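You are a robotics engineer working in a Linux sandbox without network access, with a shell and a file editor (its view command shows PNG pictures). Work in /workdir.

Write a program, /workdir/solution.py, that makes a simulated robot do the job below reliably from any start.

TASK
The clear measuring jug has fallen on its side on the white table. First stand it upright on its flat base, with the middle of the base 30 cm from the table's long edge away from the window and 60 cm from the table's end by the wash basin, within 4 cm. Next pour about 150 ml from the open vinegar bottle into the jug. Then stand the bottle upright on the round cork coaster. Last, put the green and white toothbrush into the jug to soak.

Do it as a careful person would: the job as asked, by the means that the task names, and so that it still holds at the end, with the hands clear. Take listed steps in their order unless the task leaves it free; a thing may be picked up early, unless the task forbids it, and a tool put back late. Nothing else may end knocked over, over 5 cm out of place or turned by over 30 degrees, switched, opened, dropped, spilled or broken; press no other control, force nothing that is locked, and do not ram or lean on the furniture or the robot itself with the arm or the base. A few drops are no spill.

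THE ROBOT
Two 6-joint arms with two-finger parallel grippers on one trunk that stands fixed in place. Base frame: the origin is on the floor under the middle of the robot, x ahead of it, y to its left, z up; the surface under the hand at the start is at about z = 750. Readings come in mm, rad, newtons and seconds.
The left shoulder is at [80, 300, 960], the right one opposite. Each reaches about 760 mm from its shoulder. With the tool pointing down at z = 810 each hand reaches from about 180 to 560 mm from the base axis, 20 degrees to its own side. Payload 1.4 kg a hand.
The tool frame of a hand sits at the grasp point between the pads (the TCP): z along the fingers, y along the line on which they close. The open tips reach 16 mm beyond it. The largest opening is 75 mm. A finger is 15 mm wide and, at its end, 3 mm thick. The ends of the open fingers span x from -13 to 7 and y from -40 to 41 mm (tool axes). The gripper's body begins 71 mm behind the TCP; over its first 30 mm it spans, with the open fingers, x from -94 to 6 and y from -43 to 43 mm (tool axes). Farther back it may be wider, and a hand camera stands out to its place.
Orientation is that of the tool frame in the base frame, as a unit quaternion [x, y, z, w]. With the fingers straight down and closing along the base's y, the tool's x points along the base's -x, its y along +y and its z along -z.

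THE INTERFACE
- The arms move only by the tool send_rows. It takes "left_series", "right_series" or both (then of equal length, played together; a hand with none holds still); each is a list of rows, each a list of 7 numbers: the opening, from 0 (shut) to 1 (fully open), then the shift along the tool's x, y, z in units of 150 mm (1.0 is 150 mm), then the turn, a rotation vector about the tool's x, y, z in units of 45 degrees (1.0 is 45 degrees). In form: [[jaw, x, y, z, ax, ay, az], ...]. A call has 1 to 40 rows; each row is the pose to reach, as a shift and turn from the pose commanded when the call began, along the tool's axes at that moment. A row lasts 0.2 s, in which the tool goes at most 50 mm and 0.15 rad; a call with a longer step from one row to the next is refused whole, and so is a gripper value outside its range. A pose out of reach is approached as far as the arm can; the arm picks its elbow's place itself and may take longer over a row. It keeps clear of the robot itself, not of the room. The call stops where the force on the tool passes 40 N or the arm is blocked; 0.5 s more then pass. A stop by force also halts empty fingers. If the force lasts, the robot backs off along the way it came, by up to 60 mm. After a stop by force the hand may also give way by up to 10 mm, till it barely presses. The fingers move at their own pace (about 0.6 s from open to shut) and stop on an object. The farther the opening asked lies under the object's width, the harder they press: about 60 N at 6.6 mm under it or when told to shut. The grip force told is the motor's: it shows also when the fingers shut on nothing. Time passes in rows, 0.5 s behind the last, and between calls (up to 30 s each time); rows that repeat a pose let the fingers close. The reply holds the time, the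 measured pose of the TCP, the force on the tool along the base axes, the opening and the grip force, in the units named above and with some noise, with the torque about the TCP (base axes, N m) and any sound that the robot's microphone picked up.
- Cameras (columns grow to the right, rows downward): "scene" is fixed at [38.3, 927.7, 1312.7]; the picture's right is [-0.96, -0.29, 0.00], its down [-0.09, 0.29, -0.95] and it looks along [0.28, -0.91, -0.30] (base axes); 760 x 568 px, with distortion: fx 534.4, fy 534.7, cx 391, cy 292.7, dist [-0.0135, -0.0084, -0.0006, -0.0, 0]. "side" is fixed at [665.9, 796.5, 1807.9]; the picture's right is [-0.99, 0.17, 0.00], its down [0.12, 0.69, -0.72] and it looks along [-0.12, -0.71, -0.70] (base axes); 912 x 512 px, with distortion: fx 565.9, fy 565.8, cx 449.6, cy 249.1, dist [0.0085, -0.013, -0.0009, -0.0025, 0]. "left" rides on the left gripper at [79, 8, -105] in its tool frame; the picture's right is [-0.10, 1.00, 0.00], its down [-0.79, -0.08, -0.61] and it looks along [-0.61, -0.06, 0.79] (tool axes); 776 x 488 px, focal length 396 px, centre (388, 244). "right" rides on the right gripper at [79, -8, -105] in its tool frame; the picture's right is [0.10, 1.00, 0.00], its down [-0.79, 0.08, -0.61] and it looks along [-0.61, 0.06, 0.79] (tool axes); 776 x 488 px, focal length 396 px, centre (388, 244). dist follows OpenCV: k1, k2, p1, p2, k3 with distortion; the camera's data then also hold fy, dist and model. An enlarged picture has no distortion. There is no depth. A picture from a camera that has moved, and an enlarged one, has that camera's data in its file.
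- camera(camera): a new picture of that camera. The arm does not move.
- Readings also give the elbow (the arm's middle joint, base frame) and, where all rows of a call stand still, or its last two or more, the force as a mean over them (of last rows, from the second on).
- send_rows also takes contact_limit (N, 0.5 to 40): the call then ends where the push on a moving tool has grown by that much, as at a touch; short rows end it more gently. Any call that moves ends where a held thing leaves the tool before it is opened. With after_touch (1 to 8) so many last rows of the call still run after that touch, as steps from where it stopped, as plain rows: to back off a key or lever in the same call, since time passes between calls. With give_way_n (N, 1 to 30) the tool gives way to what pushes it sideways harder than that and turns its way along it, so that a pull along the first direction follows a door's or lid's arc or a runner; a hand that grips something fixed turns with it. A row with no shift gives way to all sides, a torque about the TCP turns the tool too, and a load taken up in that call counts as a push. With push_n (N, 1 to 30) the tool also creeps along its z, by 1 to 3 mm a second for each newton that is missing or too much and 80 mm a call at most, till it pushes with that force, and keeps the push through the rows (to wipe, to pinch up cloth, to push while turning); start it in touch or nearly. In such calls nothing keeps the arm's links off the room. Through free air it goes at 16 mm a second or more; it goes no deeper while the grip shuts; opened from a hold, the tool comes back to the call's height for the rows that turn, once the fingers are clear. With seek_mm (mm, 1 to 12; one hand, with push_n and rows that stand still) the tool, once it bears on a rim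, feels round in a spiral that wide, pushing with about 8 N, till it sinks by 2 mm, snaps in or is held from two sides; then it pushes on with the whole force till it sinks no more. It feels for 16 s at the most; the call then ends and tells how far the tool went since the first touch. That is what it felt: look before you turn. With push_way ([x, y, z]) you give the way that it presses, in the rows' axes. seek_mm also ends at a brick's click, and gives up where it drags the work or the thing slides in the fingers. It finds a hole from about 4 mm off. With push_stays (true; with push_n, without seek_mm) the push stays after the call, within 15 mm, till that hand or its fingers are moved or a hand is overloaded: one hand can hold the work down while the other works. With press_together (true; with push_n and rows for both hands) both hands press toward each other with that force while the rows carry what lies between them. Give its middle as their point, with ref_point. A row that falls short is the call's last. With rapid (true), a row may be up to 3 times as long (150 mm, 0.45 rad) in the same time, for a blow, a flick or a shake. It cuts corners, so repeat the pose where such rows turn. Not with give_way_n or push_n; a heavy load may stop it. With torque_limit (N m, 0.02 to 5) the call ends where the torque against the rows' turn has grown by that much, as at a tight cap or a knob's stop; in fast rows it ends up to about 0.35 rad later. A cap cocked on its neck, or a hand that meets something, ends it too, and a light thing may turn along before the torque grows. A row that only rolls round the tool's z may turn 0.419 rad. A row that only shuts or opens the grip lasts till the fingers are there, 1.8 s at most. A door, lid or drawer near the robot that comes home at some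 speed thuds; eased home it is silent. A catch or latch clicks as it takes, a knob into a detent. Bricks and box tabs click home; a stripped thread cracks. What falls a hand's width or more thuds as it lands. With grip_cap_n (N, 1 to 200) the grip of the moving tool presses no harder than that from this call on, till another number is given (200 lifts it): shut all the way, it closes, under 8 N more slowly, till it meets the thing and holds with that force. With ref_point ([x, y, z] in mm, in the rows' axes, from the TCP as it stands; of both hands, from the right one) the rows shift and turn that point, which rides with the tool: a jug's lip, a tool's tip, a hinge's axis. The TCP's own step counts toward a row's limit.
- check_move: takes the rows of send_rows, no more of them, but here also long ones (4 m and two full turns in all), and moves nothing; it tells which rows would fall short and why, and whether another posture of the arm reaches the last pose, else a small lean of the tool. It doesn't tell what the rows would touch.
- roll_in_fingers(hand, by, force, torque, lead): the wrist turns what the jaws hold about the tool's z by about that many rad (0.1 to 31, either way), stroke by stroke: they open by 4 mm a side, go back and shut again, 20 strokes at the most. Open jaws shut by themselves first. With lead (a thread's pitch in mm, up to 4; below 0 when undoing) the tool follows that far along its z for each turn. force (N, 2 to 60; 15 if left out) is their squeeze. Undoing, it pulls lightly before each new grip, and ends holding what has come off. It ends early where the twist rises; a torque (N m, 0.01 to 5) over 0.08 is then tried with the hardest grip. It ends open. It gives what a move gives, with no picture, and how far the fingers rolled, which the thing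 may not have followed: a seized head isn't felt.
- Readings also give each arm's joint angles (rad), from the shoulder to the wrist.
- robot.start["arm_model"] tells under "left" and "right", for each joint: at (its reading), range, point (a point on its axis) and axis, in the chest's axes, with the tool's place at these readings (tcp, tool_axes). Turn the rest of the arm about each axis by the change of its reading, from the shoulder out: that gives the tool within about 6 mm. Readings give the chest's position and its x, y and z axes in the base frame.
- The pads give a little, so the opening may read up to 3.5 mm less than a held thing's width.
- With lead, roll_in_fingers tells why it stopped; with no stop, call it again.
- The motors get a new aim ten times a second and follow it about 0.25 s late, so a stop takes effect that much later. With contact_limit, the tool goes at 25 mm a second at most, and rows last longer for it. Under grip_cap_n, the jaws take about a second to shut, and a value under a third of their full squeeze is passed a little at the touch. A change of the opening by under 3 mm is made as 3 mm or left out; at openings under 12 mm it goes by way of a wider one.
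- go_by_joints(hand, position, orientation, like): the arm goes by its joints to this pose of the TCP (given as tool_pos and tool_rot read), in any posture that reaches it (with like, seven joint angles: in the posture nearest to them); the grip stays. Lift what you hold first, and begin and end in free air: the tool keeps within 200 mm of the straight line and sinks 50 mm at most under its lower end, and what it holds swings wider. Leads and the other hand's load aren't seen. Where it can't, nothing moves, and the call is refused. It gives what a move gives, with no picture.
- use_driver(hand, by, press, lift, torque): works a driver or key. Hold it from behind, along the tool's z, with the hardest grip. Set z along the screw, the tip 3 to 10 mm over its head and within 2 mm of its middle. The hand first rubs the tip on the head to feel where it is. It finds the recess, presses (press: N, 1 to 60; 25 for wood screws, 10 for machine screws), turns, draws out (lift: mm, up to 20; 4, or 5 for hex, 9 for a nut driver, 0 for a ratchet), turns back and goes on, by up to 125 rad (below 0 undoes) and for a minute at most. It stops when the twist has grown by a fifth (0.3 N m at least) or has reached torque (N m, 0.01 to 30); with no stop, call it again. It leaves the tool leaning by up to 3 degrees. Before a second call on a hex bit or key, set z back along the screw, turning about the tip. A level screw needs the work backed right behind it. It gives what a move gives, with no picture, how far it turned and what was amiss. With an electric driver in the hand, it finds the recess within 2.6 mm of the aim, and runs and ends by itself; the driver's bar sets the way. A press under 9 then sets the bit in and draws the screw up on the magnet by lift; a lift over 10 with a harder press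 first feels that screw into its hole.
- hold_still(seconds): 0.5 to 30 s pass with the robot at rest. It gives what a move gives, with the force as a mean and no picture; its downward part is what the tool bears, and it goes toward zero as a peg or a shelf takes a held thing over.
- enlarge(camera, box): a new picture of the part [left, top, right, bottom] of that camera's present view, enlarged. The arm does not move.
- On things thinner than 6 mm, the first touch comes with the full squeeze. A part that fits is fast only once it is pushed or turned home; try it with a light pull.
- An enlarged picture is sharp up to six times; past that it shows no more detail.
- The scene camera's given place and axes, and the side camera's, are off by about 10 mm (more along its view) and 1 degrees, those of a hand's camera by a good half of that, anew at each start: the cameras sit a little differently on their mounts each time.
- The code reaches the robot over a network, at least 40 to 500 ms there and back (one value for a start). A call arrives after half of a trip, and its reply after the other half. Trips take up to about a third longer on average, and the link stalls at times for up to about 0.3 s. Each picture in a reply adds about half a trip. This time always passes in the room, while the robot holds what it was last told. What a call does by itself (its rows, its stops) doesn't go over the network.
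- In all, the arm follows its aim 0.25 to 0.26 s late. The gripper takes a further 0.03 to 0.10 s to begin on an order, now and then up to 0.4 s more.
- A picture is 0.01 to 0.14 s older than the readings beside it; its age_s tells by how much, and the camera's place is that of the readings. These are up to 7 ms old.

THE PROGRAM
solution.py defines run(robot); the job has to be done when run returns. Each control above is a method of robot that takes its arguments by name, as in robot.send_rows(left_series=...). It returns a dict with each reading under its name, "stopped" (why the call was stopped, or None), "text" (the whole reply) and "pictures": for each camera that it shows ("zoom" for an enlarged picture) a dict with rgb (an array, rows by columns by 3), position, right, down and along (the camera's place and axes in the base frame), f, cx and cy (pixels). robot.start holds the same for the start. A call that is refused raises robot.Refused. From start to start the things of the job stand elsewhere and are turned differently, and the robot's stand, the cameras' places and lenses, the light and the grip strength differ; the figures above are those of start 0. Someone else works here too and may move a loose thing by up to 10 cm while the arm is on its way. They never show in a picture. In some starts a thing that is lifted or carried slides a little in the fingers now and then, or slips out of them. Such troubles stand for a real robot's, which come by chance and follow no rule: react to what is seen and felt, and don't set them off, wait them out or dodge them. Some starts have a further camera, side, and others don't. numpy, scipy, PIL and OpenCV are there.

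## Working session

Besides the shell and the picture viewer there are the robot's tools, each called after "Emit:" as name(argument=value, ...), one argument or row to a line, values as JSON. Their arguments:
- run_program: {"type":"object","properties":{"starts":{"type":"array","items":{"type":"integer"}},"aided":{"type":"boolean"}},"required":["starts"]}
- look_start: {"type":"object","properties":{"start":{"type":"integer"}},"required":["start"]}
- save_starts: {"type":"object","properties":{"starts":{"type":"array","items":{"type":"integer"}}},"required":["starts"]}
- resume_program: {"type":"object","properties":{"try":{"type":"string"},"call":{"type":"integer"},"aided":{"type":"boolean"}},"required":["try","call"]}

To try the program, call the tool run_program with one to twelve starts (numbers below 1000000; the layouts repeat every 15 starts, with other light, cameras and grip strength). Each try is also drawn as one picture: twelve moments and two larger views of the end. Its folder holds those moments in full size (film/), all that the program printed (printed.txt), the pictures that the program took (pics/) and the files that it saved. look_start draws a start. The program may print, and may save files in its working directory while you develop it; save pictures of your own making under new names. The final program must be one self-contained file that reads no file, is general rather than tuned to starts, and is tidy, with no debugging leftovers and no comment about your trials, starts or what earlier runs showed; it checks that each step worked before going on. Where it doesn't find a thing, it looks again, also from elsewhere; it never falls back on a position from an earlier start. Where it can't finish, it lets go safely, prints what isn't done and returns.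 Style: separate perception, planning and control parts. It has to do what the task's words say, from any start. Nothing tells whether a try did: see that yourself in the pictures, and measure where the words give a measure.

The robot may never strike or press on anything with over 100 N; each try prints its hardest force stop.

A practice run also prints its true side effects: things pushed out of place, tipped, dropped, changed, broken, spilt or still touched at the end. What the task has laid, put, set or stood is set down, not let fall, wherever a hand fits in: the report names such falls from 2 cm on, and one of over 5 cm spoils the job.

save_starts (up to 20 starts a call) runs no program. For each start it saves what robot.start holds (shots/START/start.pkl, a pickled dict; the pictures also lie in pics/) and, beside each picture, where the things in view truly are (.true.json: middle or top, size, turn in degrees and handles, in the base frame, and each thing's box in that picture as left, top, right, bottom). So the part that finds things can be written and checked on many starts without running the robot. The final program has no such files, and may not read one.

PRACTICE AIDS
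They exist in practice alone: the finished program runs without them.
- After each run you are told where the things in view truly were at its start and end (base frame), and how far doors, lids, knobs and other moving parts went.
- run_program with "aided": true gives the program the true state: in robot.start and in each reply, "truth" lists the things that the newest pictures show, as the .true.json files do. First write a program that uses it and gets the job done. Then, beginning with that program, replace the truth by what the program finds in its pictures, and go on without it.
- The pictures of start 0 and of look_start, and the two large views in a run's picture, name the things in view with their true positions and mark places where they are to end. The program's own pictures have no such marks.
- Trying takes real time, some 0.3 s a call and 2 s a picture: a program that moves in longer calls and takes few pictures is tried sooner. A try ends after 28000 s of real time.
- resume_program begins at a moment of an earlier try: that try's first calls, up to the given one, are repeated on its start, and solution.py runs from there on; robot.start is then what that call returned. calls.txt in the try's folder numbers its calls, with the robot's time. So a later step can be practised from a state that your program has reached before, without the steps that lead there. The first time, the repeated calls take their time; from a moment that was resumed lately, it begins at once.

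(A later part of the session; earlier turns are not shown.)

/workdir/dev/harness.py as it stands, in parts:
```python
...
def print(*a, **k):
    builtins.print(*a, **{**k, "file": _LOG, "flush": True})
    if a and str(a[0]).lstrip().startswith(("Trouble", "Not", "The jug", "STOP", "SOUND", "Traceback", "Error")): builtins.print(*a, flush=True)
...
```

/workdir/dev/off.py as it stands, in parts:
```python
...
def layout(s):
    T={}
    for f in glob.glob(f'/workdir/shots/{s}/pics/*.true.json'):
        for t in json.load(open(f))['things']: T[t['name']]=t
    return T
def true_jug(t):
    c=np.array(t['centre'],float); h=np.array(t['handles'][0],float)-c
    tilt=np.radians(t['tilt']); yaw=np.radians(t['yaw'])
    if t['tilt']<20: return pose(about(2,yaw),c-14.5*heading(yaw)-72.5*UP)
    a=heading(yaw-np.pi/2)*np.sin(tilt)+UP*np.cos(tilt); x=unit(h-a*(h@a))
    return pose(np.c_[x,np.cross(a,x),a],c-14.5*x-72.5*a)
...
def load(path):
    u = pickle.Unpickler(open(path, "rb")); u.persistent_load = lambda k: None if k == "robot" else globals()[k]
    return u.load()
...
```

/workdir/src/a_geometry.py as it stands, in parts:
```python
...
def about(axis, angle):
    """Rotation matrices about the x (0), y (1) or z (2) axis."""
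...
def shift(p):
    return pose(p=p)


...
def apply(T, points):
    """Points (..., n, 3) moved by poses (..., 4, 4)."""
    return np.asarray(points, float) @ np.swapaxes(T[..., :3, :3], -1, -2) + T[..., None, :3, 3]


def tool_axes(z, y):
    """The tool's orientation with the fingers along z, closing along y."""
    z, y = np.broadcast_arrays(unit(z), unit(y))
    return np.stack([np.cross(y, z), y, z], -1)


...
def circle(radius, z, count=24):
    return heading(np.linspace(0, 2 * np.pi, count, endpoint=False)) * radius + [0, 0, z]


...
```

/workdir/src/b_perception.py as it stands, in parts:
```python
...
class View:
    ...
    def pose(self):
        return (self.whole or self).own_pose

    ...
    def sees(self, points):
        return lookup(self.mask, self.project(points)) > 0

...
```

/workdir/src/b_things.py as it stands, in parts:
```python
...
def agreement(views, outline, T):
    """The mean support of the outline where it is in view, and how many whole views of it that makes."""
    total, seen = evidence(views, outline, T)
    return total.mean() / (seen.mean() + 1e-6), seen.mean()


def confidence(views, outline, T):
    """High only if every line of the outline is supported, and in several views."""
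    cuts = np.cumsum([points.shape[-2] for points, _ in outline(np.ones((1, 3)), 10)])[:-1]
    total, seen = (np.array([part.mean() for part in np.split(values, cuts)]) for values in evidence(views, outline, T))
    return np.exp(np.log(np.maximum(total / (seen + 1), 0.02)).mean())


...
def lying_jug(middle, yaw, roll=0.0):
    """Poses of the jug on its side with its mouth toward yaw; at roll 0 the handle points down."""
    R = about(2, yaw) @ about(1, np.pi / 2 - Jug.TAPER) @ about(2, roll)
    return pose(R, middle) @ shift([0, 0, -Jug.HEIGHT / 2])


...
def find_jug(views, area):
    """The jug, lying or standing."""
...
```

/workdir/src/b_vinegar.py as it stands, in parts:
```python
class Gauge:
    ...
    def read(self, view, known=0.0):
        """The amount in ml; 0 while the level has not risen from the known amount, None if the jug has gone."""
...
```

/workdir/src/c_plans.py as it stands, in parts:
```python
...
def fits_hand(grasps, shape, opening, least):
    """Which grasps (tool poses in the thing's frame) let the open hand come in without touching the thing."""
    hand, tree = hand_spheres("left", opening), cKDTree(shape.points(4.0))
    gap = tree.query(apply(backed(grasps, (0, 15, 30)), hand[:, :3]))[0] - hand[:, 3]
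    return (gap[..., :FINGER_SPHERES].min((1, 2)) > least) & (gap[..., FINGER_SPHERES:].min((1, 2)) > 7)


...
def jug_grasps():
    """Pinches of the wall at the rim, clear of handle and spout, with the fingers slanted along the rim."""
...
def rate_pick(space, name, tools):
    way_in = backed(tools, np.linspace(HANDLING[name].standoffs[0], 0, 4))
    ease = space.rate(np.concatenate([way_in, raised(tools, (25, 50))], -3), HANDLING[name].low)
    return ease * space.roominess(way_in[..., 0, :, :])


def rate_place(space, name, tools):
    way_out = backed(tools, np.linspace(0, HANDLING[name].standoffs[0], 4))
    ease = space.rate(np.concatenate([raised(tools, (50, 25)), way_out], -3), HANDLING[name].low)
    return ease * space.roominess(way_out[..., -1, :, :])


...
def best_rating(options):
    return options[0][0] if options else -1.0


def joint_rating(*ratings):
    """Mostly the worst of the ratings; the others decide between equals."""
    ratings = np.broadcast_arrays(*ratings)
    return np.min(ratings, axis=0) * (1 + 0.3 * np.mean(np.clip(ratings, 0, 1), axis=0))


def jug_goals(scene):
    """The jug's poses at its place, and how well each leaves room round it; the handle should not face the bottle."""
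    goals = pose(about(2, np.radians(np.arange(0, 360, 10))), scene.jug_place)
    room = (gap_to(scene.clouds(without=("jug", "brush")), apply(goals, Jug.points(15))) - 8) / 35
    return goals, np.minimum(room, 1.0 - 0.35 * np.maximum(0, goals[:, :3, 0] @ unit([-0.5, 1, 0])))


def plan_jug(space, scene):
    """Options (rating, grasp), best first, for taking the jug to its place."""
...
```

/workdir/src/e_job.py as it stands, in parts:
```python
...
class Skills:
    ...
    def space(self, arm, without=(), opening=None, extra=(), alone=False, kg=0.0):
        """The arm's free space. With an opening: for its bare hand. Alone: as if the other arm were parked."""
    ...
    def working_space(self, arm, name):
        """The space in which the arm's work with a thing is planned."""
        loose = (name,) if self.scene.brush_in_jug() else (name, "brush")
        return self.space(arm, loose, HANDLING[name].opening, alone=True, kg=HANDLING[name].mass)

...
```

```bash
cd /workdir; cat src/b_perception.py; cat dev/k5.py
```

```text
# ======================================================================================
# Perception: pictures, and where the cameras and hands truly are
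# ======================================================================================

FINGERTIP = np.array([5.0, 39.5, 16.0])          # outermost point of an open finger, as its camera sees it


def blur(image, sigma):
    return cv2.GaussianBlur(image, (0, 0), sigma)


def lookup(image, uv):
    """Values of an image at pixels (..., 2); zero outside it."""
    count = uv.size // 2
    flat = np.zeros((-(-count // 4096) * 4096, 2), np.float32)
    flat[:count] = uv.reshape(-1, 2)
    values = cv2.remap(image, flat.reshape(-1, 4096, 2), None, cv2.INTER_LINEAR)
    return values.reshape(len(flat), -1)[:count].reshape(uv.shape[:-1] + image.shape[2:])


class View:
    """A picture of a hand's camera, with the arm's state when it was taken."""
    DERIVED = {}                              # the images made from pictures most lately

    def __init__(self, picture, side, q, opening, load, whole=None):
        self.rgb = picture["rgb"]
        self.f, self.centre = picture["f"], np.array([picture["cx"], picture["cy"]]) - 0.5
        self.side, self.q, self.opening, self.load = side, q, opening, load
        self.whole = whole                    # the view that this one is an enlarged part of
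        self.own_pose = self.expected = None
        self.mask = np.ones(self.rgb.shape[:2], np.uint8)       # not hidden by the robot
        self.bare = np.ones_like(self.mask)                     # not hidden by a known thing
        self.texture = None

    def forget(self):
        self.rgb = self.mask = self.bare = None

    @property
    def pose(self):
        return (self.whole or self).own_pose

    @property
    def position(self):
        return self.pose[:3, 3]

    def as_felt(self, T):
        """A pose seen in this view, moved by the view's own error: where the arm must aim to meet it."""
        view = self.whole or self
        return view.expected @ inverse(view.pose) @ T

    def local(self, points):
        return self.centre + self.f * points[..., :2] / np.maximum(points[..., 2:], 1.0)

    def project(self, points):
        return self.local((np.asarray(points, float) - self.position) @ self.pose[:3, :3])

    def rays(self, uv):
        """Directions through pixels, in the camera's axes."""
        xy = (np.asarray(uv, float) - self.centre) / self.f
        return np.concatenate([xy, np.ones(xy.shape[:-1] + (1,))], -1)

    def sees(self, points):
        return lookup(self.mask, self.project(points)) > 0

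    def hide(self, points, margin, mask=None):
        """Take the outline of points, given in the camera's axes, out of the usable picture."""
        mask, points = self.mask if mask is None else mask, points[points[:, 2] > 15]
        if len(points) >= 3:
            hull = cv2.convexHull(np.clip(self.local(points), -2e4, 2e4).astype(np.int32))
            cv2.fillConvexPoly(mask, hull, 0)
            cv2.polylines(mask, [hull], True, 0, max(1, int(2 * margin * self.f)))

    def derived(self, name, make):
        image = View.DERIVED.pop((self, name), None)
        View.DERIVED[self, name] = image = make() if image is None else image
        if len(View.DERIVED) > 44:
            del View.DERIVED[next(iter(View.DERIVED))]
        return image

    @property
    def grey(self):
        return self.derived("grey", lambda: np.log(self.rgb.astype(np.float32).mean(2) + 4))

    def edges(self, sigma=0.0):
        """Strength and doubled direction of sharp edges, spread over about sigma pixels."""
        level = int(np.clip(np.round(2 * np.log2(max(sigma, 0.7))), -1, 9))
        if level >= 0:
            return self.derived(("edges", level), lambda: blur(self.edges(), 2 ** (level / 2)))

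        def make():
            fine = blur(self.grey, 0.8) - blur(self.grey, 4.0)
            gx, gy = cv2.Sobel(fine, cv2.CV_32F, 1, 0), cv2.Sobel(fine, cv2.CV_32F, 0, 1)
            xx, yy, xy = blur(gx * gx, 1.0), blur(gy * gy, 1.0), blur(gx * gy, 1.0)
            grain = 6 * np.median((xx + yy)[self.mask > 0]) + 1e-4
            return np.dstack([yy - xx, -2 * xy]) * (self.mask / (xx + yy + grain))[..., None]
        return self.derived("edges", make)

    def colour(self, name):
        """How surely each pixel is green, blue or cork, from 0 to 1, with the table taken as white."""
        def make():
            red, green, blue = np.moveaxis(self.tint() - (self.whole or self).white(), -1, 0)
            value = {"green": (green - np.maximum(red, blue) - 0.06) / 0.12,
                     "blue": (blue - np.maximum(red + 0.06, green) - 0.10) / 0.20,
                     "cork": np.minimum(red - blue - 0.33, 2 * (red - green - 0.12)) / 0.15}[name]
            return (np.clip(value, 0, 1) * self.mask).astype(np.float32)
        return self.derived(name, make)

    def tint(self):
        light = np.log(blur(self.rgb.astype(np.float32), 0.8) + 10)
        return light - light.mean(2, keepdims=True)

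    def white(self):
        bright = (self.mask > 0) & (self.grey >= np.median(self.grey[self.mask > 0]))
        return np.median(self.tint()[bright][::7], axis=0)


def hand_outlines(opening):
    """Convex pieces of a hand that its camera can see, in the tool frame."""
    gap = opening / 2
    pieces = [np.array(list(itertools.product((-96, 8), (-gap - 24, gap + 24), (-90, -64))), float)]
    for s in (-1, 1):
        tip = [(x, s * (gap + y), 14) for x in (-9, 7) for y in (0, 4)]
        pieces.append(np.array(tip + [(x, s * (gap + y), -66) for x in (-96, 8) for y in (0, 24)], float))
    return pieces


def find_fingertips(views):
    """Pixels of the two open fingertips, from pictures with differing backgrounds; None if they are unclear."""
    image = blur(np.max([v.grey - np.median(v.grey[:200]) for v in views], axis=0), 1.0)
    rows, columns = image.shape
    level = cv2.threshold(np.clip(image * 80 + 200, 0, 255).astype(np.uint8), 0, 1, cv2.THRESH_OTSU)[0]
    labels = cv2.connectedComponents((image * 80 + 200 < level).astype(np.uint8))[1]
    tips = []
    for left, right in ((int(0.2 * columns), columns // 2), (columns // 2, int(0.8 * columns))):
        part = labels[:, left:right]
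        counts = np.bincount(part[int(0.55 * rows):int(0.8 * rows)].ravel(), minlength=2)
        v, u = np.nonzero(part == 1 + np.argmax(counts[1:]))
        if len(v) < 2000 or not 0.25 * rows < v.min() < 0.6 * rows:
            return None
        tips.append([left + u[v <= v.min() + 3].mean(), v.min()])
    return np.array(tips)


def area_grid(z, step, area):
    """A level grid of points (n, m, 3) over an area, given by its bounds in x and in y."""
    return np.stack(np.meshgrid(*(np.arange(a, b, step) for a, b in area), [z], indexing="ij"), -1)[:, :, 0]


class TableTexture:
    """The faint mottle of the table top in one view, laid out on a grid over the table."""
    STEP, PATCH = 2.0, 44
    GRID = area_grid(TABLE_Z, STEP, ((40, 1040), (-800, 900)))

    def __init__(self, view):
        self.pose = view.pose.copy()
        smooth = blur(view.grey, 2.0)
        steep = np.hypot(cv2.Sobel(smooth, cv2.CV_32F, 1, 0), cv2.Sobel(smooth, cv2.CV_32F, 0, 1)) / 8
        plain = cv2.erode(((steep < 0.009) & (view.mask * view.bare > 0)).astype(np.uint8), np.ones((5, 5)))
        uv = view.project(self.GRID)
        near = np.linalg.norm(self.GRID - view.position, axis=-1) < min(750, 4 * (view.position[2] - TABLE_Z))
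        valid = ((lookup(plain.astype(np.float32), uv) > 0.99) & near).astype(np.float32)
        image = lookup(blur(view.grey, max(0.7, 0.6 * view.f / (view.position[2] - TABLE_Z))), uv)
        for _ in range(2):
            image = (image - blur(image * valid, 4) / (blur(valid, 4) + 1e-6)) * valid
        image = np.clip(blur(image, 0.9) / (blur(valid, 0.9) + 1e-6) * valid / 0.008, -1, 1)
        self.image, self.valid = np.round(127 * image).astype(np.int8), valid.astype(np.uint8)

    def plain_share(self, points):
        """What share of each set of points (..., n, 3) was seen as bare table."""
        cells = ((points - self.GRID[0, 0])[..., :2] / self.STEP).round().astype(int)
        cells = np.clip(cells, 0, np.array(self.valid.shape) - 1)
        return self.valid[cells[..., 0], cells[..., 1]].mean(-1)

    def match(self, other, reach, most=36):
        """Pairs of table points (n, 2, 3) that show the same spot here and in the other view."""
        size, wide = self.PATCH, int(reach / self.STEP)
        mine, theirs = self.image.astype(np.float32), other.image.astype(np.float32)
        shared = cv2.blur(np.float32(self.valid * other.valid), (size, size), anchor=(0, 0))
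        corners = np.argwhere(shared[wide:-wide - size:20, wide:-wide - size:20] > 0.55) * 20 + wide
        pairs = []
        for i, j in corners[np.unique(np.linspace(0, len(corners) - 1, min(most, len(corners))).astype(int))]:
            here, around = np.s_[i:i + size, j:j + size], np.s_[i - wide:i + size + wide, j - wide:j + size + wide]
            score = cv2.matchTemplate(theirs[around], mine[here], cv2.TM_CCORR)
            a, b = np.unravel_index(score.argmax(), score.shape)
            there = np.s_[i + a - wide:i + a - wide + size, j + b - wide:j + b - wide + size]
            energy = np.sqrt((mine[here] ** 2).sum() * (theirs[there] ** 2).sum())
            if min(a, b) < 1 or max(a, b) >= 2 * wide or score[a, b] < 0.22 * energy:
                continue
            fine = [0.5 * (s[0] - s[2]) / (s[0] - 2 * s[1] + s[2] - 1e-12)
                    for s in (score[a - 1:a + 2, b], score[a, b - 1:b + 2])]
            weight = (self.valid[here] * other.valid[there])[..., None] + 1e-6
            point = (self.GRID[here] * weight).sum((0, 1)) / weight.sum()
            pairs.append([point, point + self.STEP * np.array([a - wide + fine[0], b - wide + fine[1], 0])])
        if len(pairs) < 5:
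            return None
        pairs = np.array(pairs)
        model, good = cv2.estimateAffine2D(pairs[:, 0, :2].copy(), pairs[:, 1, :2].copy(), ransacReprojThreshold=2.0)
        if model is None or good.sum() < max(5, 0.35 * len(pairs)) or np.abs(model[:, :2] - np.eye(2)).max() > 0.15:
            return None
        return pairs[good.ravel() > 0]


def gravity_torques(kinematics, q, load):
    """Rough torques (N m) of the arm's own weight and a load (kg, at the TCP) about its joints."""
    def energy(q):
        points, link, T = kinematics.chain(q)
        hand = T[..., 2, 3] + T[..., 2, :3] @ [-39, 0, -106]
        return points[..., 2] @ [0.5, 1.35, 0.75, 0.4] + 0.7 * hand + load * T[..., 2, 3]
    return np.stack([energy(q - 1e-3 * e) - energy(q + 1e-3 * e) for e in np.eye(6)], -1) * 9.81e-3 / 2e-3


class Calibration:
    """Fits the joints' offsets, sag and play and the cameras' mounts to what the pictures have in common."""
    # per arm: joint offsets (6), sag per N m (6), play (6), mount turn (3) and shift (3), base shift (3)
    MEAN = np.r_[0, 0, 0, 0.03, 0, 0, np.zeros(21)]
    SPREAD = np.r_[0.015, 0.015, 0.015, 0.04, 0.02, 0.02, 1e-6, 0.001, 0.002, 0.01, 0.01, 0.01,
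                   1e-6, 0.003, 1e-6, 0.01, 0.01, 0.005, [0.008] * 3, [4.0] * 3, [2.0] * 3]
    VIEW_SPREAD = np.r_[[0.006] * 3, [1.6] * 3]

    def __init__(self, kinematics, mounts):
        self.kinematics, self.mounts = kinematics, mounts
        self.parameters = {side: self.MEAN.copy() for side in SIDES}
        self.views, self.errors, self.matches, self.fingertips = [], [], {}, {}

    def joint_error(self, side, q, load=0.0, p=None):
        p = self.parameters[side] if p is None else p
        torque = gravity_torques(self.kinematics[side], q, load)
        return p[:6] + p[6:12] * torque + p[12:18] * np.tanh(torque / [1, 0.8, 0.8, 0.08, 0.06, 0.015])

    def tool(self, side, q, load=0.0, p=None):
        """The tool's true pose at these joint readings."""
        p = self.parameters[side] if p is None else p
        return shift(p[24:27]) @ self.kinematics[side].forward(q + self.joint_error(side, q, load, p))

    def readings(self, side, T, load=0.0):
        """The joint readings at which the tool truly has these poses."""
        q = self.kinematics[side].inverse(shift(-self.parameters[side][24:27]) @ T)[0]
        return q - self.joint_error(side, q - self.parameters[side][:6], load)

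    def mount(self, side, p=None):
        p = self.parameters[side] if p is None else p
        return self.mounts[side] @ pose(turn(p[18:21]), p[21:24])

    def place(self, view, error=np.zeros(6)):
        view.expected = self.tool(view.side, view.q, view.load) @ self.mount(view.side)
        view.own_pose = pose(turn(error[:3]) @ view.expected[:3, :3], view.expected[:3, 3] + error[3:])

    def add(self, view):
        self.place(view)
        self.views.append(view)
        self.errors.append(np.zeros(6))
        if len(self.views) > 24:
            self.views[-25].forget()

    def texture(self, i):
        view = self.views[i]
        stale = view.texture is None or np.abs((view.texture.pose - view.pose) * [400, 400, 400, 1]).max() > 2
        if stale and view.rgb is not None:
            view.texture = TableTexture(view)
        return view.texture

    def connect(self, i, reach, partners=4):
        """Match one view with those that it overlaps most, of both arms. Returns how many matched."""
        mine = self.texture(i)
        overlap = np.array([(mine.valid[::4, ::4] * v.texture.valid[::4, ::4]).sum(dtype=int)
                            if j != i and v.texture else 0 for j, v in enumerate(self.views)])
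        order = [j for j in np.argsort(-overlap) if overlap[j] > 250]
        across = [j for j in order if self.views[j].side != self.views[i].side][:1]
        found = 0
        for j in dict.fromkeys(across + order[:2 * partners]):
            theirs = self.texture(j)
            pairs = mine.match(theirs, reach)
            if pairs is not None:
                self.matches.pop((j, i), None)
                self.matches[i, j] = (apply(inverse(mine.pose), pairs[:, 0]), apply(inverse(theirs.pose), pairs[:, 1]))
                found += 1
            if found >= partners:
                break
        return found

    def register(self, reaches=(60, 30, 8)):
        """Match all views with each other, ever more narrowly, and fit."""
        for reach in reaches:
            self.matches = {}
            for i in range(len(self.views)):
                self.texture(i)
            for i in range(len(self.views)):
                self.connect(i, reach)
            self.solve()

    def solve(self, rounds=6):
        """Gauss-Newton on the arms' parameters and each view's own error, in units of their spreads."""
        size, count = len(self.MEAN), len(self.views)
        for step in range(rounds):
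            x = np.concatenate([(self.parameters[s] - self.MEAN) / self.SPREAD for s in SIDES] +
                               [e / self.VIEW_SPREAD for e in self.errors])
            H, g = np.eye(len(x)), x.copy()
            moves = self.pose_derivatives()
            for (i, j), rays in self.matches.items():
                (a, da), (b, db) = (self.table_points(self.views[k], r) for k, r in zip((i, j), rays))
                noise = 0.8 * np.sqrt(max(1, len(a) / 8))
                weight = 1 / (noise ** 2 * (1 + ((a - b) ** 2).sum(1) / (1.5 + 60 / 4 ** step) ** 2))
                J = np.concatenate([da, -db], -1)
                chain = np.vstack([moves[i], moves[j]])
                used = np.nonzero(chain.any(0))[0]
                chain = chain[:, used]
                H[np.ix_(used, used)] += chain.T @ np.einsum("n,nki,nkj->ij", weight, J, J) @ chain
                g[used] += chain.T @ np.einsum("n,nki,nk->i", weight, J, a - b)
            for side, (view, tips) in self.fingertips.items():
                def miss(p):
                    local = apply(inverse(self.mount(side, p)), FINGERTIP * [[1, -1, 1], [1, 1, 1]])
                    return (view.local(local) - tips).ravel() / 1.5
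                p, part = self.parameters[side], np.arange(size) + size * SIDES.index(side)
                J = np.stack([(miss(p + 0.01 * d) - miss(p)) / 0.01 for d in np.diag(self.SPREAD)], -1)
                H[np.ix_(part, part)] += J.T @ J
                g[part] += J.T @ miss(p)
            x = x - np.linalg.solve(H, g)
            for k, side in enumerate(SIDES):
                self.parameters[side] = self.MEAN + self.SPREAD * x[k * size:(k + 1) * size]
            self.errors = list(x[2 * size:].reshape(count, 6) * self.VIEW_SPREAD)
            for view, error in zip(self.views, self.errors):
                self.place(view, error)

    def pose_derivatives(self):
        """How each view's camera turns and shifts with each unknown: (views, 6, unknowns)."""
        size, count = len(self.MEAN), len(self.views)
        moves = np.zeros((count, 6, 2 * size + 6 * count))
        for i in range(count):
            moves[i, :, 2 * size + 6 * i:2 * size + 6 * i + 6] = np.diag(self.VIEW_SPREAD)
        for k, side in enumerate(SIDES):
            which = [i for i, v in enumerate(self.views) if v.side == side]
            if not which:
                continue
            q, load = (np.array([getattr(self.views[i], name) for i in which]) for name in ("q", "load"))
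            steps = self.parameters[side] + np.vstack([np.zeros(size), 0.01 * np.diag(self.SPREAD)])
            now, *changed = [self.tool(side, q, load, p) @ self.mount(side, p) for p in steps]
            for n, T in enumerate(changed):
                moves[which, :, k * size + n] = np.c_[turn_of(T @ inverse(now)), T[:, :3, 3] - now[:, :3, 3]] / 0.01
        return moves

    @staticmethod
    def table_points(view, rays):
        """Where rays meet the table (n, 2), and how that changes as the camera turns and shifts (n, 2, 6)."""
        d = rays @ view.pose[:3, :3].T
        d = d * (TABLE_Z - view.position[2]) / d[:, 2:]
        onto = np.eye(3)[:2] - d[:, :2, None] / d[:, 2:, None] * UP
        return view.position[:2] + d[:, :2], np.concatenate([np.cross(d[:, None], onto), onto], -1)


exec(open('/workdir/dev/off.py').read())
for run in sorted(glob.glob('runs/0[23]*/log.txt')):
    if not any(a in run for a in sys.argv[1:]): continue
    for line in open(run):
        if not line.startswith('== ') or not any(k in line for k in ('pour','stand_jug','soak')): continue
        n=int(line.split('call ')[1].split(',')[0]); job,_=load(run[:-7]+f'cp_{n}.pkl'); sc=job.scene
        if any(a.holds for a in job.arms.values()): continue
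        name,plan={'pour':('bottle',functools.partial(plan_bottle,needs=(plan_pour,plan_coaster))),'stan':('jug',plan_jug),'soak':('brush',plan_brush)}[line[3:7]]
        t=time.process_time(); sys.stdout=open('/dev/null','w'); arm,o=job.choose(name,plan); sys.stdout=sys.__stdout__
        if not o: print(run[5:-8],name,'none'); continue
        T=sc[name]@o[0][1]; h=hand_spheres(arm.side,60); tree=cKDTree(np.vstack(sc.clouds(without=(name,'coaster','brush'))))
        g=[(tree.query(apply(X,h[:,:3]))[0]-h[:,3]).min() for X in backed(T,(85,0))]
        print(run[5:-8],name,arm.side,'%.2f'%o[0][0],'head %.0f dip %.0f'%(np.degrees(np.arctan2(T[1,2],T[0,2])),np.degrees(np.arcsin(-T[2,2]))),'up' if T[2,0]>0 else 'dn','gaps',np.round(g),'%.0fs'%(time.process_time()-t),flush=True)
```

```bash
cd /workdir; cp -r src dev/src_bak7; cat > dev/h2.py <<'E'
exec(open('/workdir/dev/off.py').read())
job,_=load('runs/036_start48/cp_56.pkl'); sc=job.scene
J=sc['jug']; print(J.round(2), apply(J,Jug.HANDLE).round())
for r in glob.glob('runs/03[16]*/'):
    c=sorted(glob.glob(r+'cp_*.pkl'),key=lambda f:int(f.split('_')[-1][:-4]))[0]
    j,_=load(c); K=j.scene['jug']; print(r, 'roll',np.degrees(np.arctan2(K[2,1],-K[2,0])).round(), (apply(K,Jug.HANDLE)[:,2]-750).round(), K[2,3].round())
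E
python3 dev/h2.py
```

```text
[[   0.12    0.14   -0.98  442.14]
 [  -0.88   -0.44   -0.17 -106.7 ]
 [  -0.45    0.89    0.07  799.45]
 [   0.      0.      0.      1.  ]] [[ 322. -179.  783.]
 [ 323. -197.  774.]
 [ 329. -208.  768.]
 [ 343. -210.  764.]
 [ 384. -201.  763.]
 [ 425. -191.  761.]]
runs/031_start42/ roll 63.0 [33. 24. 18. 14. 13. 11.] 800.0
runs/036_start104/ roll 64.0 [33. 25. 19. 15. 14. 12.] 800.0
runs/031_start40/ roll 66.0 [34. 26. 20. 17. 16. 14.] 799.0
runs/036_start48/ roll 63.0 [33. 24. 18. 14. 13. 11.] 799.0
runs/031_start41/ roll 64.0 [31. 22. 16. 13. 12. 10.] 797.0
runs/036_start46/ roll 62.0 [40. 31. 25. 20. 15. 11.] 798.0
runs/031_start36/ roll 67.0 [43. 36. 30. 26. 21. 16.] 798.0
runs/031_start39/ roll 65.0 [33. 25. 19. 16. 14. 13.] 799.0
runs/036_start45/ roll 63.0 [32. 23. 16. 13. 12. 11.] 799.0
runs/036_start49/ roll -169.0 [116. 136. 149. 153. 147. 141.] 801.0
```

```bash
cd /workdir; cat > dev/h3.py <<'E'
exec(open('/workdir/dev/off.py').read())
for s in range(15):
    t=[v for k,v in layout(s).items() if 'jug' in k][0]; K=true_jug(t)
    print(s,t['centre'],t['yaw'],t['tilt'],t['handles'],'roll',np.degrees(np.arctan2(K[2,1],-K[2,0])).round())
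for r in sorted(glob.glob('runs/02[6-9]*/')+glob.glob('runs/03[0-6]*/')):
    c=sorted(glob.glob(r+'cp_*.pkl'),key=lambda f:int(f.split('_')[-1][:-4]))
    if not c: continue
    try: j,_=load(c[0])
    except Exception: continue
    K=j.scene['jug']
    if K is not None: print(r, 'roll',np.degrees(np.arctan2(K[2,1],-K[2,0])).round(), K[:3,3].round(), np.degrees(np.arctan2(K[1,2],K[0,2])).round())
E
python3 dev/h3.py; head -30 runs/036_start49/log.txt
```

```text
0 [423.0, -133.0, 798.0] -81.0 86 [[428.0, -206.0, 763.0]] roll 64.0
1 [466.0, -180.0, 803.0] -88.0 81 [[461.0, -251.0, 766.0]] roll 62.0
2 [423.0, -133.0, 798.0] -81.0 86 [[428.0, -206.0, 763.0]] roll 64.0
3 [375.0, -128.0, 798.0] -82.0 86 [[379.0, -200.0, 763.0]] roll 64.0
4 [423.0, -83.0, 798.0] -81.0 86 [[428.0, -156.0, 763.0]] roll 64.0
5 [473.0, -183.0, 798.0] -81.0 86 [[478.0, -256.0, 763.0]] roll 64.0
6 [371.0, -126.0, 803.0] -90.0 82 [[364.0, -200.0, 772.0]] roll 67.0
7 [473.0, -283.0, 798.0] -81.0 86 [[478.0, -356.0, 763.0]] roll 64.0
8 [411.0, -191.0, 801.0] -98.0 86 [[392.0, -268.0, 786.0]] roll 79.0
9 [473.0, -83.0, 798.0] -81.0 86 [[478.0, -156.0, 763.0]] roll 64.0
10 [423.0, -83.0, 798.0] -81.0 86 [[428.0, -156.0, 763.0]] roll 64.0
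11 [473.0, -83.0, 798.0] -81.0 86 [[478.0, -156.0, 763.0]] roll 64.0
12 [423.0, -183.0, 798.0] -81.0 86 [[428.0, -256.0, 763.0]] roll 64.0
13 [471.0, -181.0, 798.0] -89.0 86 [[465.0, -253.0, 763.0]] roll 64.0
14 [423.0, -133.0, 798.0] -81.0 86 [[428.0, -206.0, 763.0]] roll 64.0
runs/026_start16/ roll 62.0 [ 538. -158.  797.] -173.0
runs/026_start18/ roll 64.0 [ 442. -107.  799.] -171.0
runs/026_start19/ roll 64.0 [487. -70. 799.] -170.0
runs/026_start20/ roll 63.0 [ 534. -164.  799.] -170.0
runs/026_start21/ roll 66.0 [ 438. -104.  799.] -176.0
runs/027_start22/ roll 64.0 [ 551. -244.  800.] -167.0
runs/027_start23/ roll 81.0 [ 488. -181.  798.] 173.0
runs/027_start24/ roll 65.0 [538. -57. 799.] -170.0
runs/027_start26/ roll 64.0 [546. -46. 797.] -168.0
runs/027_start27/ roll 65.0 [ 496. -136.  799.] -166.0
runs/028_start23/ roll 83.0 [ 487. -180.  798.] 173.0
runs/028_start25/ roll 65.0 [489. -61. 797.] -169.0
runs/028_start28/ roll 64.0 [ 538. -177.  799.] -179.0
runs/028_start29/ roll 64.0 [ 492. -105.  800.] -169.0
runs/028_start30/ roll 63.0 [ 482. -113.  798.] -169.0
runs/029_start31/ roll 63.0 [ 539. -157.  798.] -173.0
runs/029_start32/ roll 64.0 [ 484. -104.  800.] -168.0
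runs/029_start33/ roll 63.0 [ 443. -107.  799.] -170.0
runs/029_start38/ roll 79.0 [ 487. -182.  800.] 173.0
runs/029_start44/ roll 65.0 [ 493. -105.  798.] -168.0
runs/030_start34/ roll 65.0 [486. -70. 798.] -171.0
runs/030_start35/ roll 64.0 [ 534. -164.  800.] -170.0
runs/030_start36/ roll 88.0 [778.  44. 799.] 98.0
runs/030_start37/ roll 64.0 [ 550. -244.  800.] -167.0
runs/030_start47/ roll 63.0 [ 484. -106.  800.] -169.0
runs/031_start36/ roll 67.0 [ 437. -103.  798.] -176.0
runs/031_start39/ roll 65.0 [539. -58. 799.] -170.0
runs/031_start40/ roll 66.0 [489. -65. 799.] -170.0
runs/031_start41/ roll 64.0 [545. -47. 797.] -168.0
runs/031_start42/ roll 63.0 [ 497. -137.  800.] -166.0
runs/035_start102/ roll 65.0 [ 497. -134.  801.] -166.0
runs/036_start104/ roll 64.0 [ 492. -106.  800.] -169.0
runs/036_start45/ roll 63.0 [ 485. -115.  799.] -170.0
runs/036_start46/ roll 62.0 [ 539. -159.  798.] -174.0
runs/036_start48/ roll 63.0 [ 442. -107.  799.] -170.0
runs/036_start49/ roll -169.0 [488. -69. 801.] -171.0
  found jug [488. -69. 801.] 15 0.4
  found bottle [450. 293. 751.] 15 0.52
  found coaster [543. 458. 750.] 15 0.44
  found sprayer [ 510. -252.  750.] 15 False
  found brush [ 262. -192.  755.] 15 0.69
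== stand_jug: call 56, t 98, cpu 40, mem 387
  plans jug [1.3, -1.0]
  move 0.8 load 0.00
  recheck jug [0.4 0.5 0. ] 0.6 0.45
  lead -0.207
  move 1.5 load 0.00
  recheck jug [0.4 0.6 0. ] 0.65 0.43
  lead -0.168
  move 1.0 load 0.00
  hold jug False [-1.  2.  3.] [-0.  0.  0.] 0.75 4.5
  move 5.4 load 0.12
  hold jug True [-6.  0.  8.] [-2. -1.  0.] 0.45 3.5
  move 4.0 1.0 load 0.12
  down [ 0.6 -0.8  3. ] 0.2
  found jug [499.  90. 750.] 2 0.43
== pour: call 94, t 210, cpu 55, mem 387
  plans bottle [1.3, -1.0]
  move 1.6 load 0.00
  recheck bottle [-0.8 -1.5 -0.7] 0.58 0.74
  lead -0.139
  move 2.5 load 0.00
  recheck bottle [-0.5  0.3 -0.1] 0.63 0.68
  lead -0.112
  move 1.2 load 0.00
  hold bottle False [-6. -4.  2.] [ 0. -0.  0.] 0.82 64.2
```

```bash
cd /workdir; cat > dev/h4.py <<'E'
exec(open('/workdir/dev/off.py').read())
job,_=load('runs/036_start48/cp_56.pkl'); sc=job.scene
OP=26.0
def handle_grasps(jug):
    side=np.sign(jug[2,1]); out=[]
    for z,way,slant,lean in itertools.product((60,85,105),(1,-1),np.radians([-30,-15,0,15,30,45]),np.radians([0])):
        R=about(0,side*slant)@tool_axes([0,-side,0],[way,0,0])
        G=pose(R,[np.interp(z,Jug.HANDLE[:2:-1,2],Jug.HANDLE[:2:-1,0]),0,z])
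        tips=apply(jug@G,[(x,s*(OP/2+1.5),zz) for x,zz in ((-9,13),(0,16),(7,16)) for s in (-1,1)])
        down=-(jug@G)[2,2]
        out.append(G@shift([0,0,min(0,(tips[:,2].min()-TABLE_Z-1.5)/down)]))
    g=np.array(out); return g[fits_hand(g,Jug,OP,1.5)]
J=lying_jug([613,-173,805],0.1,np.radians(64)); g=handle_grasps(J); print(len(g), g[:,:3,3].round()[::3], g[:,2,2].round(2)[::3])
for x in (330,420,520,610,680):
  for y in (-150,50):
    line=f'{x} {y}: '
    for yaw in range(0,360,45):
      for roll in (64,-64):
        sc['jug']=J=lying_jug([x,y,805],np.radians(yaw),np.radians(roll))
        r=[-1,-1,-1,-1]
        for a in job.arms.values():
            sp=job.working_space(a,'jug'); r[0]=max(r[0],best_rating(plan_jug(sp,sc)))
            if r[0]>0.3: break
            r[1]=max(r[1],rate_pick(sp,'jug',J@jug_grasps()).max())
            sp2=job.space(a,('jug','brush'),OP,alone=True,kg=.12); g=handle_grasps(J)
            HANDLING['jug']=HANDLING['jug']._replace(low=60); pick=rate_pick(sp2,'jug',J@g); HANDLING['jug']=HANDLING['jug']._replace(low=25)
            r[2]=max(r[2],pick.max())
            if pick.max()>0:
                goals,room=jug_goals(sc); ok=pick>0
                r[3]=max(r[3],joint_rating(pick[ok,None],rate_place(sp,'jug',goals@g[ok,None]),room).max())
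        line+= ('R' if r[0]>0.05 else ('r' if r[1]>0.05 else '')+('H' if r[3]>0.05 else 'h' if r[2]>0.05 else '-')).ljust(2)
      line+='| '
    print(line,flush=True)
E
time python3 dev/h4.py
```

```text
29 [[ 92.  11.  54.]
 [ 92.   9.  62.]
 [ 92.   9.  60.]
 [ 92.   9.  69.]
 [ 94.   9.  85.]
 [ 94.   8.  83.]
 [ 94.   9.  90.]
 [ 96.   9. 103.]
 [ 96.   7. 103.]
 [ 96.   9. 110.]] [ 0.5  -0.26  0.   -0.71  0.    0.26 -0.5   0.26  0.26 -0.5 ]
330 -150: H - | R R | R R | R R | - H | - h | R R | h h | 
330 50: - H | - R | R H | h H | H - | R - | R R | R R | 
420 -150: h - | R R | R R | R R | R R | R H | - H | h h | 
420 50: H H | R R | R R | H H | R R | R R | R R | R R | 
520 -150: h - | H - | R R | R R | R R | R R | - H | - h | 
520 50: h h | H - | R R | H H | R R | R R | R R | - H | 
610 -150: h - | h - | R R | R R | R R | R R | - h | - h | 
610 50: h h | h - | R R | R R | R R | R R | R R | - h | 
680 -150: - - | h - | H - | R R | R R | - H | - H | - h | 
680 50: - - | h - | H - | R R | R R | R R | - H | - h | 
real	1m34.620s
user	1m34.161s
sys	0m0.473s
```

```bash
cd /workdir; grep -h "found jug" runs/02[8-9]*/log.txt runs/03*/log.txt | awk '{print $(NF-1), $NF}' | sort -n | awk '{a[$1]=a[$1]" "$2} END{for(k in a) print k":"a[k]}' | sort -n; for n in bottle coaster brush; do echo $n; grep -h "found $n" runs/02[8-9]*/log.txt runs/03*/log.txt | awk '{print $(NF-1), $NF}' | sort -n | awk '{a[$1]=a[$1]" "$2} END{for(k in a) print k":"a[k]}' | sort -n | cut -c1-260; done; cat dev/j1.py | head -30
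```

```text
2: 0.1 0.15 0.17 0.2 0.21 0.21 0.21 0.21 0.21 0.22 0.22 0.23 0.23 0.23 0.23 0.24 0.24 0.24 0.24 0.25 0.25 0.26 0.26 0.26 0.26 0.26 0.26 0.28 0.28 0.28 0.28 0.29 0.29 0.29 0.29 0.29 0.29 0.29 0.3 0.3 0.3 0.3 0.3 0.3 0.3 0.31 0.31 0.31 0.31 0.32 0.32 0.33 0.33 0.33 0.33 0.33 0.33 0.33 0.33 0.33 0.34 0.35 0.35 0.35 0.36 0.36 0.36 0.37 0.37 0.37 0.37 0.37 0.37 0.37 0.38 0.38 0.38 0.38 0.39 0.39 0.4 0.4 0.4 0.4 0.42 0.43 0.47
3: 0.09
7: 0.18
15: 0.28 0.29 0.3 0.31 0.32 0.33 0.33 0.34 0.35 0.35 0.35 0.36 0.36 0.38 0.39 0.4 0.4 0.4 0.41 0.41 0.42 0.42 0.43 0.45 0.46 0.52
bottle
2: 0.28 0.29 0.3 0.3 0.31 0.31 0.32 0.32 0.32 0.34 0.34 0.35 0.35 0.36 0.37 0.37 0.37 0.37 0.38 0.38 0.38 0.39 0.39 0.39 0.39 0.39 0.39 0.39 0.4 0.4 0.4 0.4 0.4 0.41 0.41 0.41 0.41 0.42 0.42 0.42 0.42 0.42 0.43 0.43 0.43 0.44 0.46 0.49 0.49
3: 0.31 0.34 0.35 0.35 0.36 0.36 0.36 0.36 0.39 0.4 0.41 0.42 0.48
4: 0.36
15: 0.28 0.34 0.36 0.38 0.4 0.42 0.43 0.44 0.45 0.46 0.46 0.47 0.48 0.49 0.49 0.49 0.49 0.52 0.52 0.52 0.52 0.55 0.57 0.58 0.59 0.61
coaster
2: 0.15 0.15 0.17 0.17 0.17 0.18 0.18 0.19 0.19 0.19 0.19 0.19 0.19 0.19 0.2 0.2 0.2 0.21 0.21 0.21 0.21 0.21 0.22 0.22 0.23 0.23 0.23 0.24 0.25 0.25 0.26 0.26 0.26 0.27 0.28 0.3 0.34 0.37 0.38 0.48
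3: 0.21 0.23 0.24 0.25 0.26 0.28 0.29 0.3 0.32 0.32 0.37
4: 0.37 0.45
15: 0.3 0.32 0.32 0.36 0.38 0.38 0.39 0.41 0.41 0.42 0.43 0.43 0.43 0.44 0.44 0.45 0.45 0.46 0.46 0.47 0.47 0.48 0.48 0.5 0.5 0.54
brush
2: 0.05 0.05 0.05 0.05 0.05 0.06 0.07 0.08 0.09 0.09 0.09 0.13 0.14 0.14 0.14 0.15 0.16 0.16 0.18 0.19 0.2 0.22 0.22 0.22 0.22 0.24 0.26 0.27 0.28 0.29 0.29 0.31 0.32 0.33 0.42 0.48 0.49 0.49 0.5 0.5 0.51 0.51 0.51 0.52 0.52 0.52 0.52 0.52 0.53 0.53 0.53 0.53 
3: 0.08 0.09 0.11 0.15 0.27 0.27 0.31 0.32 0.33 0.33 0.39 0.47 0.54
4: 0.26 0.37
15: 0.55 0.58 0.61 0.61 0.61 0.62 0.62 0.62 0.63 0.64 0.64 0.65 0.65 0.66 0.66 0.67 0.67 0.68 0.69 0.69
exec(open('/workdir/dev/off.py').read())
def survey(run):
    job,_=load(sorted(glob.glob(f'/workdir/runs/{run}/cp_*.pkl'),key=lambda f:int(f.split('_')[-1][:-4]))[0]); return job,job.calibration.views[:15]
if __name__=='__main__':
    run=sys.argv[1]; job,views=survey(run); area=job.scene.area(); print(area,job.scene.corner[:3,3])
    true=true_jug(layout(int(run.split('start')[1])%15)['measuring jug']); pivot=(0,0,72.5); print('true',apply(true,[pivot]),true[:3,2])
    yaws=np.radians(np.arange(0,360,12)); places=area_grid(TABLE_Z+Jug.radius(pivot[2])+2,10.0,area).reshape(-1,3)
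    lying=jug_candidates(views,places,lambda p:lying_jug(p[:,None],yaws),12)
    for S in list(lying)+[true]:
        useful=viewing(views,apply(S,[pivot])[0],50); T=fit_outline(useful,jug_body,S,[0.03,0.03,0.08,6,6,2.5],pivot)
        print(apply(S,[pivot])[0].round(),S[:3,2],apply(T,[pivot])[0].round(),T[:3,2],np.round(agreement(useful,jug_body,T),2),round(confidence(views,jug_body,T),2), round(confidence(views,jug_outline,turned_jug(views,T)),2))
    tiles=[]
    for v in views:
        im=v.rgb[...,::-1].copy(); draw(v,jug_body,T,im,(0,255,0)); draw(v,jug_body,job.scene['jug'],im,(0,0,255)); tiles.append(cv2.resize(im,(388,244),interpolation=cv2.INTER_AREA))
    sheet(tiles,4)
```

```bash
cd /workdir; cat > dev/h5.py <<'E'
exec(open('/workdir/dev/off.py').read())
run='036_start48'; job,_=load(f'runs/{run}/cp_89.pkl'); sc=job.scene
ns=[int(f[-8:-4]) for f in sorted(glob.glob(f'runs/{run}/views/*.pkl'))]; ns=[n for n in ns if n>75 and n not in (191,195,204)]
V={n:load(f'runs/{run}/views/{n:04d}.pkl')[0] for n in ns}; mid=np.array([612,-165,805.])
print({n:round(float(v.sees(mid+circle(60,0,8)).mean()),1) for n,v in V.items()})
area=sc.area(np.array([450,-120.]),280)
for s in range(0,len(ns)-2,3):
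    for k in (2,3,4,6):
        vs=[V[n] for n in ns[s:s+k]]; t=time.process_time(); T=find_jug(vs,area)
        if T is None: print(ns[s],k,'none'); continue
        m=apply(T,[(0,0,72)])[0]; sup,seen=agreement(vs,jug_outline,T)
        print(ns[s],k,'RIGHT' if np.linalg.norm(m-mid)<25 and T[0,2]>0.8 else 'wrong',m.round(),T[:3,2].round(1),'roll %.0f'%np.degrees(np.arctan2(T[2,1],-T[2,0])),'conf %.2f body %.2f sup %.2f seen %.1f'%(confidence(vs,jug_outline,T),confidence(vs,jug_body,T),sup,seen),'%.0fs'%(time.process_time()-t),flush=True)
E
time python3 dev/h5.py
```

```text
{80: 0.5, 84: 0.6, 89: 0.6, 94: 0.5, 98: 0.6, 103: 0.6, 107: 0.0, 113: 1.0, 117: 1.0, 122: 0.6, 126: 0.0, 132: 1.0, 136: 1.0, 140: 0.6, 145: 1.0, 149: 0.8, 154: 1.0, 159: 0.2, 164: 0.8, 168: 0.0, 173: 1.0, 177: 1.0, 182: 0.8, 186: 0.0, 212: 1.0, 216: 1.0, 220: 1.0, 225: 1.0, 230: 1.0, 234: 1.0, 239: 0.2, 243: 1.0, 247: 0.8, 251: 0.9, 256: 0.6, 260: 0.0, 264: 0.0, 268: 0.6, 273: 0.8}
80 2 wrong [633. -71. 807.] [ 1.  -0.2  0.1] roll -97 conf 0.11 body 0.11 sup 0.27 seen 1.1 3s
80 3 wrong [672.  94. 807.] [-1.  -0.   0.1] roll 164 conf 0.18 body 0.18 sup 0.30 seen 1.7 4s
80 4 RIGHT [ 603. -164.  807.] [1.  0.1 0.1] roll -69 conf 0.14 body 0.17 sup 0.40 seen 1.9 5s
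80 6 RIGHT [ 602. -165.  806.] [1.  0.1 0.1] roll 116 conf 0.20 body 0.23 sup 0.33 seen 3.7 7s
94 2 RIGHT [ 604. -162.  799.] [1.  0.1 0.1] roll -60 conf 0.17 body 0.20 sup 0.43 seen 1.2 2s
94 3 RIGHT [ 603. -164.  805.] [1.  0.1 0.1] roll 116 conf 0.20 body 0.22 sup 0.35 seen 2.0 4s
94 4 RIGHT [ 603. -164.  805.] [1.  0.1 0.1] roll 116 conf 0.20 body 0.22 sup 0.35 seen 2.0 4s
94 6 RIGHT [ 603. -164.  804.] [1.  0.1 0.1] roll -63 conf 0.38 body 0.35 sup 0.45 seen 3.5 6s
107 2 none
107 3 RIGHT [ 604. -163.  803.] [1.  0.1 0.1] roll -65 conf 0.37 body 0.32 sup 0.53 seen 1.8 3s
107 4 RIGHT [ 603. -164.  805.] [1.  0.1 0.1] roll -64 conf 0.36 body 0.32 sup 0.47 seen 2.3 4s
107 6 RIGHT [ 603. -164.  805.] [1.  0.1 0.1] roll -64 conf 0.42 body 0.37 sup 0.49 seen 3.3 6s
122 2 none
122 3 RIGHT [ 602. -165.  806.] [1.  0.1 0.1] roll -63 conf 0.33 body 0.32 sup 0.50 seen 1.5 3s
122 4 RIGHT [ 602. -165.  807.] [1.  0.1 0.1] roll -61 conf 0.35 body 0.31 sup 0.46 seen 2.3 4s
122 6 RIGHT [ 603. -164.  805.] [1.  0.1 0.1] roll -64 conf 0.42 body 0.39 sup 0.50 seen 4.0 6s
136 2 RIGHT [ 604. -164.  802.] [1.  0.1 0.1] roll -65 conf 0.31 body 0.26 sup 0.53 seen 1.5 3s
136 3 RIGHT [ 604. -164.  802.] [1.  0.1 0.1] roll -64 conf 0.37 body 0.33 sup 0.52 seen 2.5 4s
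136 4 RIGHT [ 605. -164.  801.] [1.  0.1 0.1] roll -64 conf 0.37 body 0.34 sup 0.51 seen 3.1 6s
136 6 RIGHT [ 604. -164.  800.] [1.  0.1 0.1] roll -65 conf 0.45 body 0.44 sup 0.55 seen 4.3 8s
149 2 RIGHT [ 604. -164.  798.] [1.  0.1 0.1] roll -66 conf 0.39 body 0.40 sup 0.64 seen 1.6 2s
149 3 RIGHT [ 604. -164.  798.] [1.  0.1 0.1] roll -66 conf 0.39 body 0.41 sup 0.62 seen 1.9 3s
149 4 RIGHT [ 603. -165.  801.] [1.  0.1 0.1] roll -64 conf 0.36 body 0.37 sup 0.54 seen 2.5 4s
149 6 RIGHT [ 604. -166.  801.] [1.  0.1 0.1] roll -64 conf 0.33 body 0.31 sup 0.42 seen 3.5 6s
164 2 none
164 3 wrong [ 617. -200.  806.] [ 0.8 -0.6  0.1] roll 111 conf 0.14 body 0.09 sup 0.30 seen 1.6 3s
164 4 RIGHT [ 602. -166.  804.] [1.  0.1 0.1] roll -63 conf 0.28 body 0.24 sup 0.36 seen 2.5 3s
164 6 RIGHT [ 602. -166.  805.] [1.  0.1 0.1] roll -63 conf 0.30 body 0.28 sup 0.38 seen 3.1 4s
177 2 RIGHT [ 603. -166.  805.] [1.  0.1 0.1] roll -63 conf 0.31 body 0.31 sup 0.50 seen 1.5 2s
177 3 RIGHT [ 603. -166.  805.] [1.  0.1 0.1] roll -63 conf 0.31 body 0.31 sup 0.50 seen 1.5 2s
177 4 RIGHT [ 607. -166.  802.] [1.  0.1 0.1] roll -64 conf 0.37 body 0.36 sup 0.48 seen 2.5 3s
177 6 RIGHT [ 607. -166.  802.] [1.  0.1 0.1] roll -63 conf 0.46 body 0.44 sup 0.51 seen 4.5 6s
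212 2 RIGHT [ 607. -166.  803.] [1.  0.1 0.1] roll -64 conf 0.39 body 0.37 sup 0.55 seen 2.0 2s
212 3 RIGHT [ 607. -166.  804.] [1.  0.1 0.1] roll -63 conf 0.44 body 0.42 sup 0.55 seen 3.0 4s
212 4 RIGHT [ 607. -166.  802.] [1.  0.1 0.1] roll -64 conf 0.48 body 0.45 sup 0.55 seen 3.8 4s
212 6 RIGHT [ 607. -166.  802.] [1.  0.1 0.1] roll -65 conf 0.45 body 0.46 sup 0.51 seen 5.7 6s
225 2 RIGHT [ 608. -167.  798.] [1.  0.1 0.1] roll -64 conf 0.29 body 0.35 sup 0.51 seen 1.7 2s
225 3 RIGHT [ 607. -166.  800.] [1.  0.1 0.1] roll 131 conf 0.37 body 0.40 sup 0.48 seen 2.7 3s
225 4 RIGHT [ 607. -166.  800.] [1.  0.1 0.1] roll 131 conf 0.34 body 0.39 sup 0.46 seen 3.1 4s
225 6 RIGHT [ 607. -165.  801.] [1.  0.1 0.1] roll -66 conf 0.28 body 0.38 sup 0.44 seen 4.4 6s
239 2 none
239 3 RIGHT [ 611. -163.  798.] [1.  0.1 0.1] roll -65 conf 0.25 body 0.26 sup 0.43 seen 1.7 4s
239 4 RIGHT [ 609. -163.  799.] [1.  0.1 0.1] roll -65 conf 0.32 body 0.28 sup 0.44 seen 2.5 5s
239 6 RIGHT [ 607. -164.  801.] [1.  0.  0.1] roll -64 conf 0.30 body 0.27 sup 0.39 seen 3.1 7s
251 2 RIGHT [ 600. -162.  809.] [1.  0.  0.1] roll -62 conf 0.23 body 0.22 sup 0.42 seen 1.3 2s
251 3 RIGHT [ 600. -162.  809.] [1.  0.  0.1] roll -62 conf 0.23 body 0.22 sup 0.42 seen 1.3 3s
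251 4 RIGHT [ 600. -162.  809.] [1.  0.  0.1] roll -62 conf 0.23 body 0.22 sup 0.42 seen 1.3 4s
251 6 RIGHT [ 604. -167.  803.] [1.  0.1 0.1] roll -61 conf 0.24 body 0.26 sup 0.35 seen 2.7 6s
264 2 none
264 3 RIGHT [ 603. -167.  801.] [1.  0.1 0.1] roll 98 conf 0.23 body 0.22 sup 0.49 seen 1.1 2s
264 4 RIGHT [ 603. -167.  801.] [1.  0.1 0.1] roll 98 conf 0.23 body 0.22 sup 0.49 seen 1.1 3s
264 6 RIGHT [ 603. -167.  801.] [1.  0.1 0.1] roll 98 conf 0.23 body 0.22 sup 0.49 seen 1.1 3s
real	3m16.846s
user	3m16.733s
sys	0m1.086s
```

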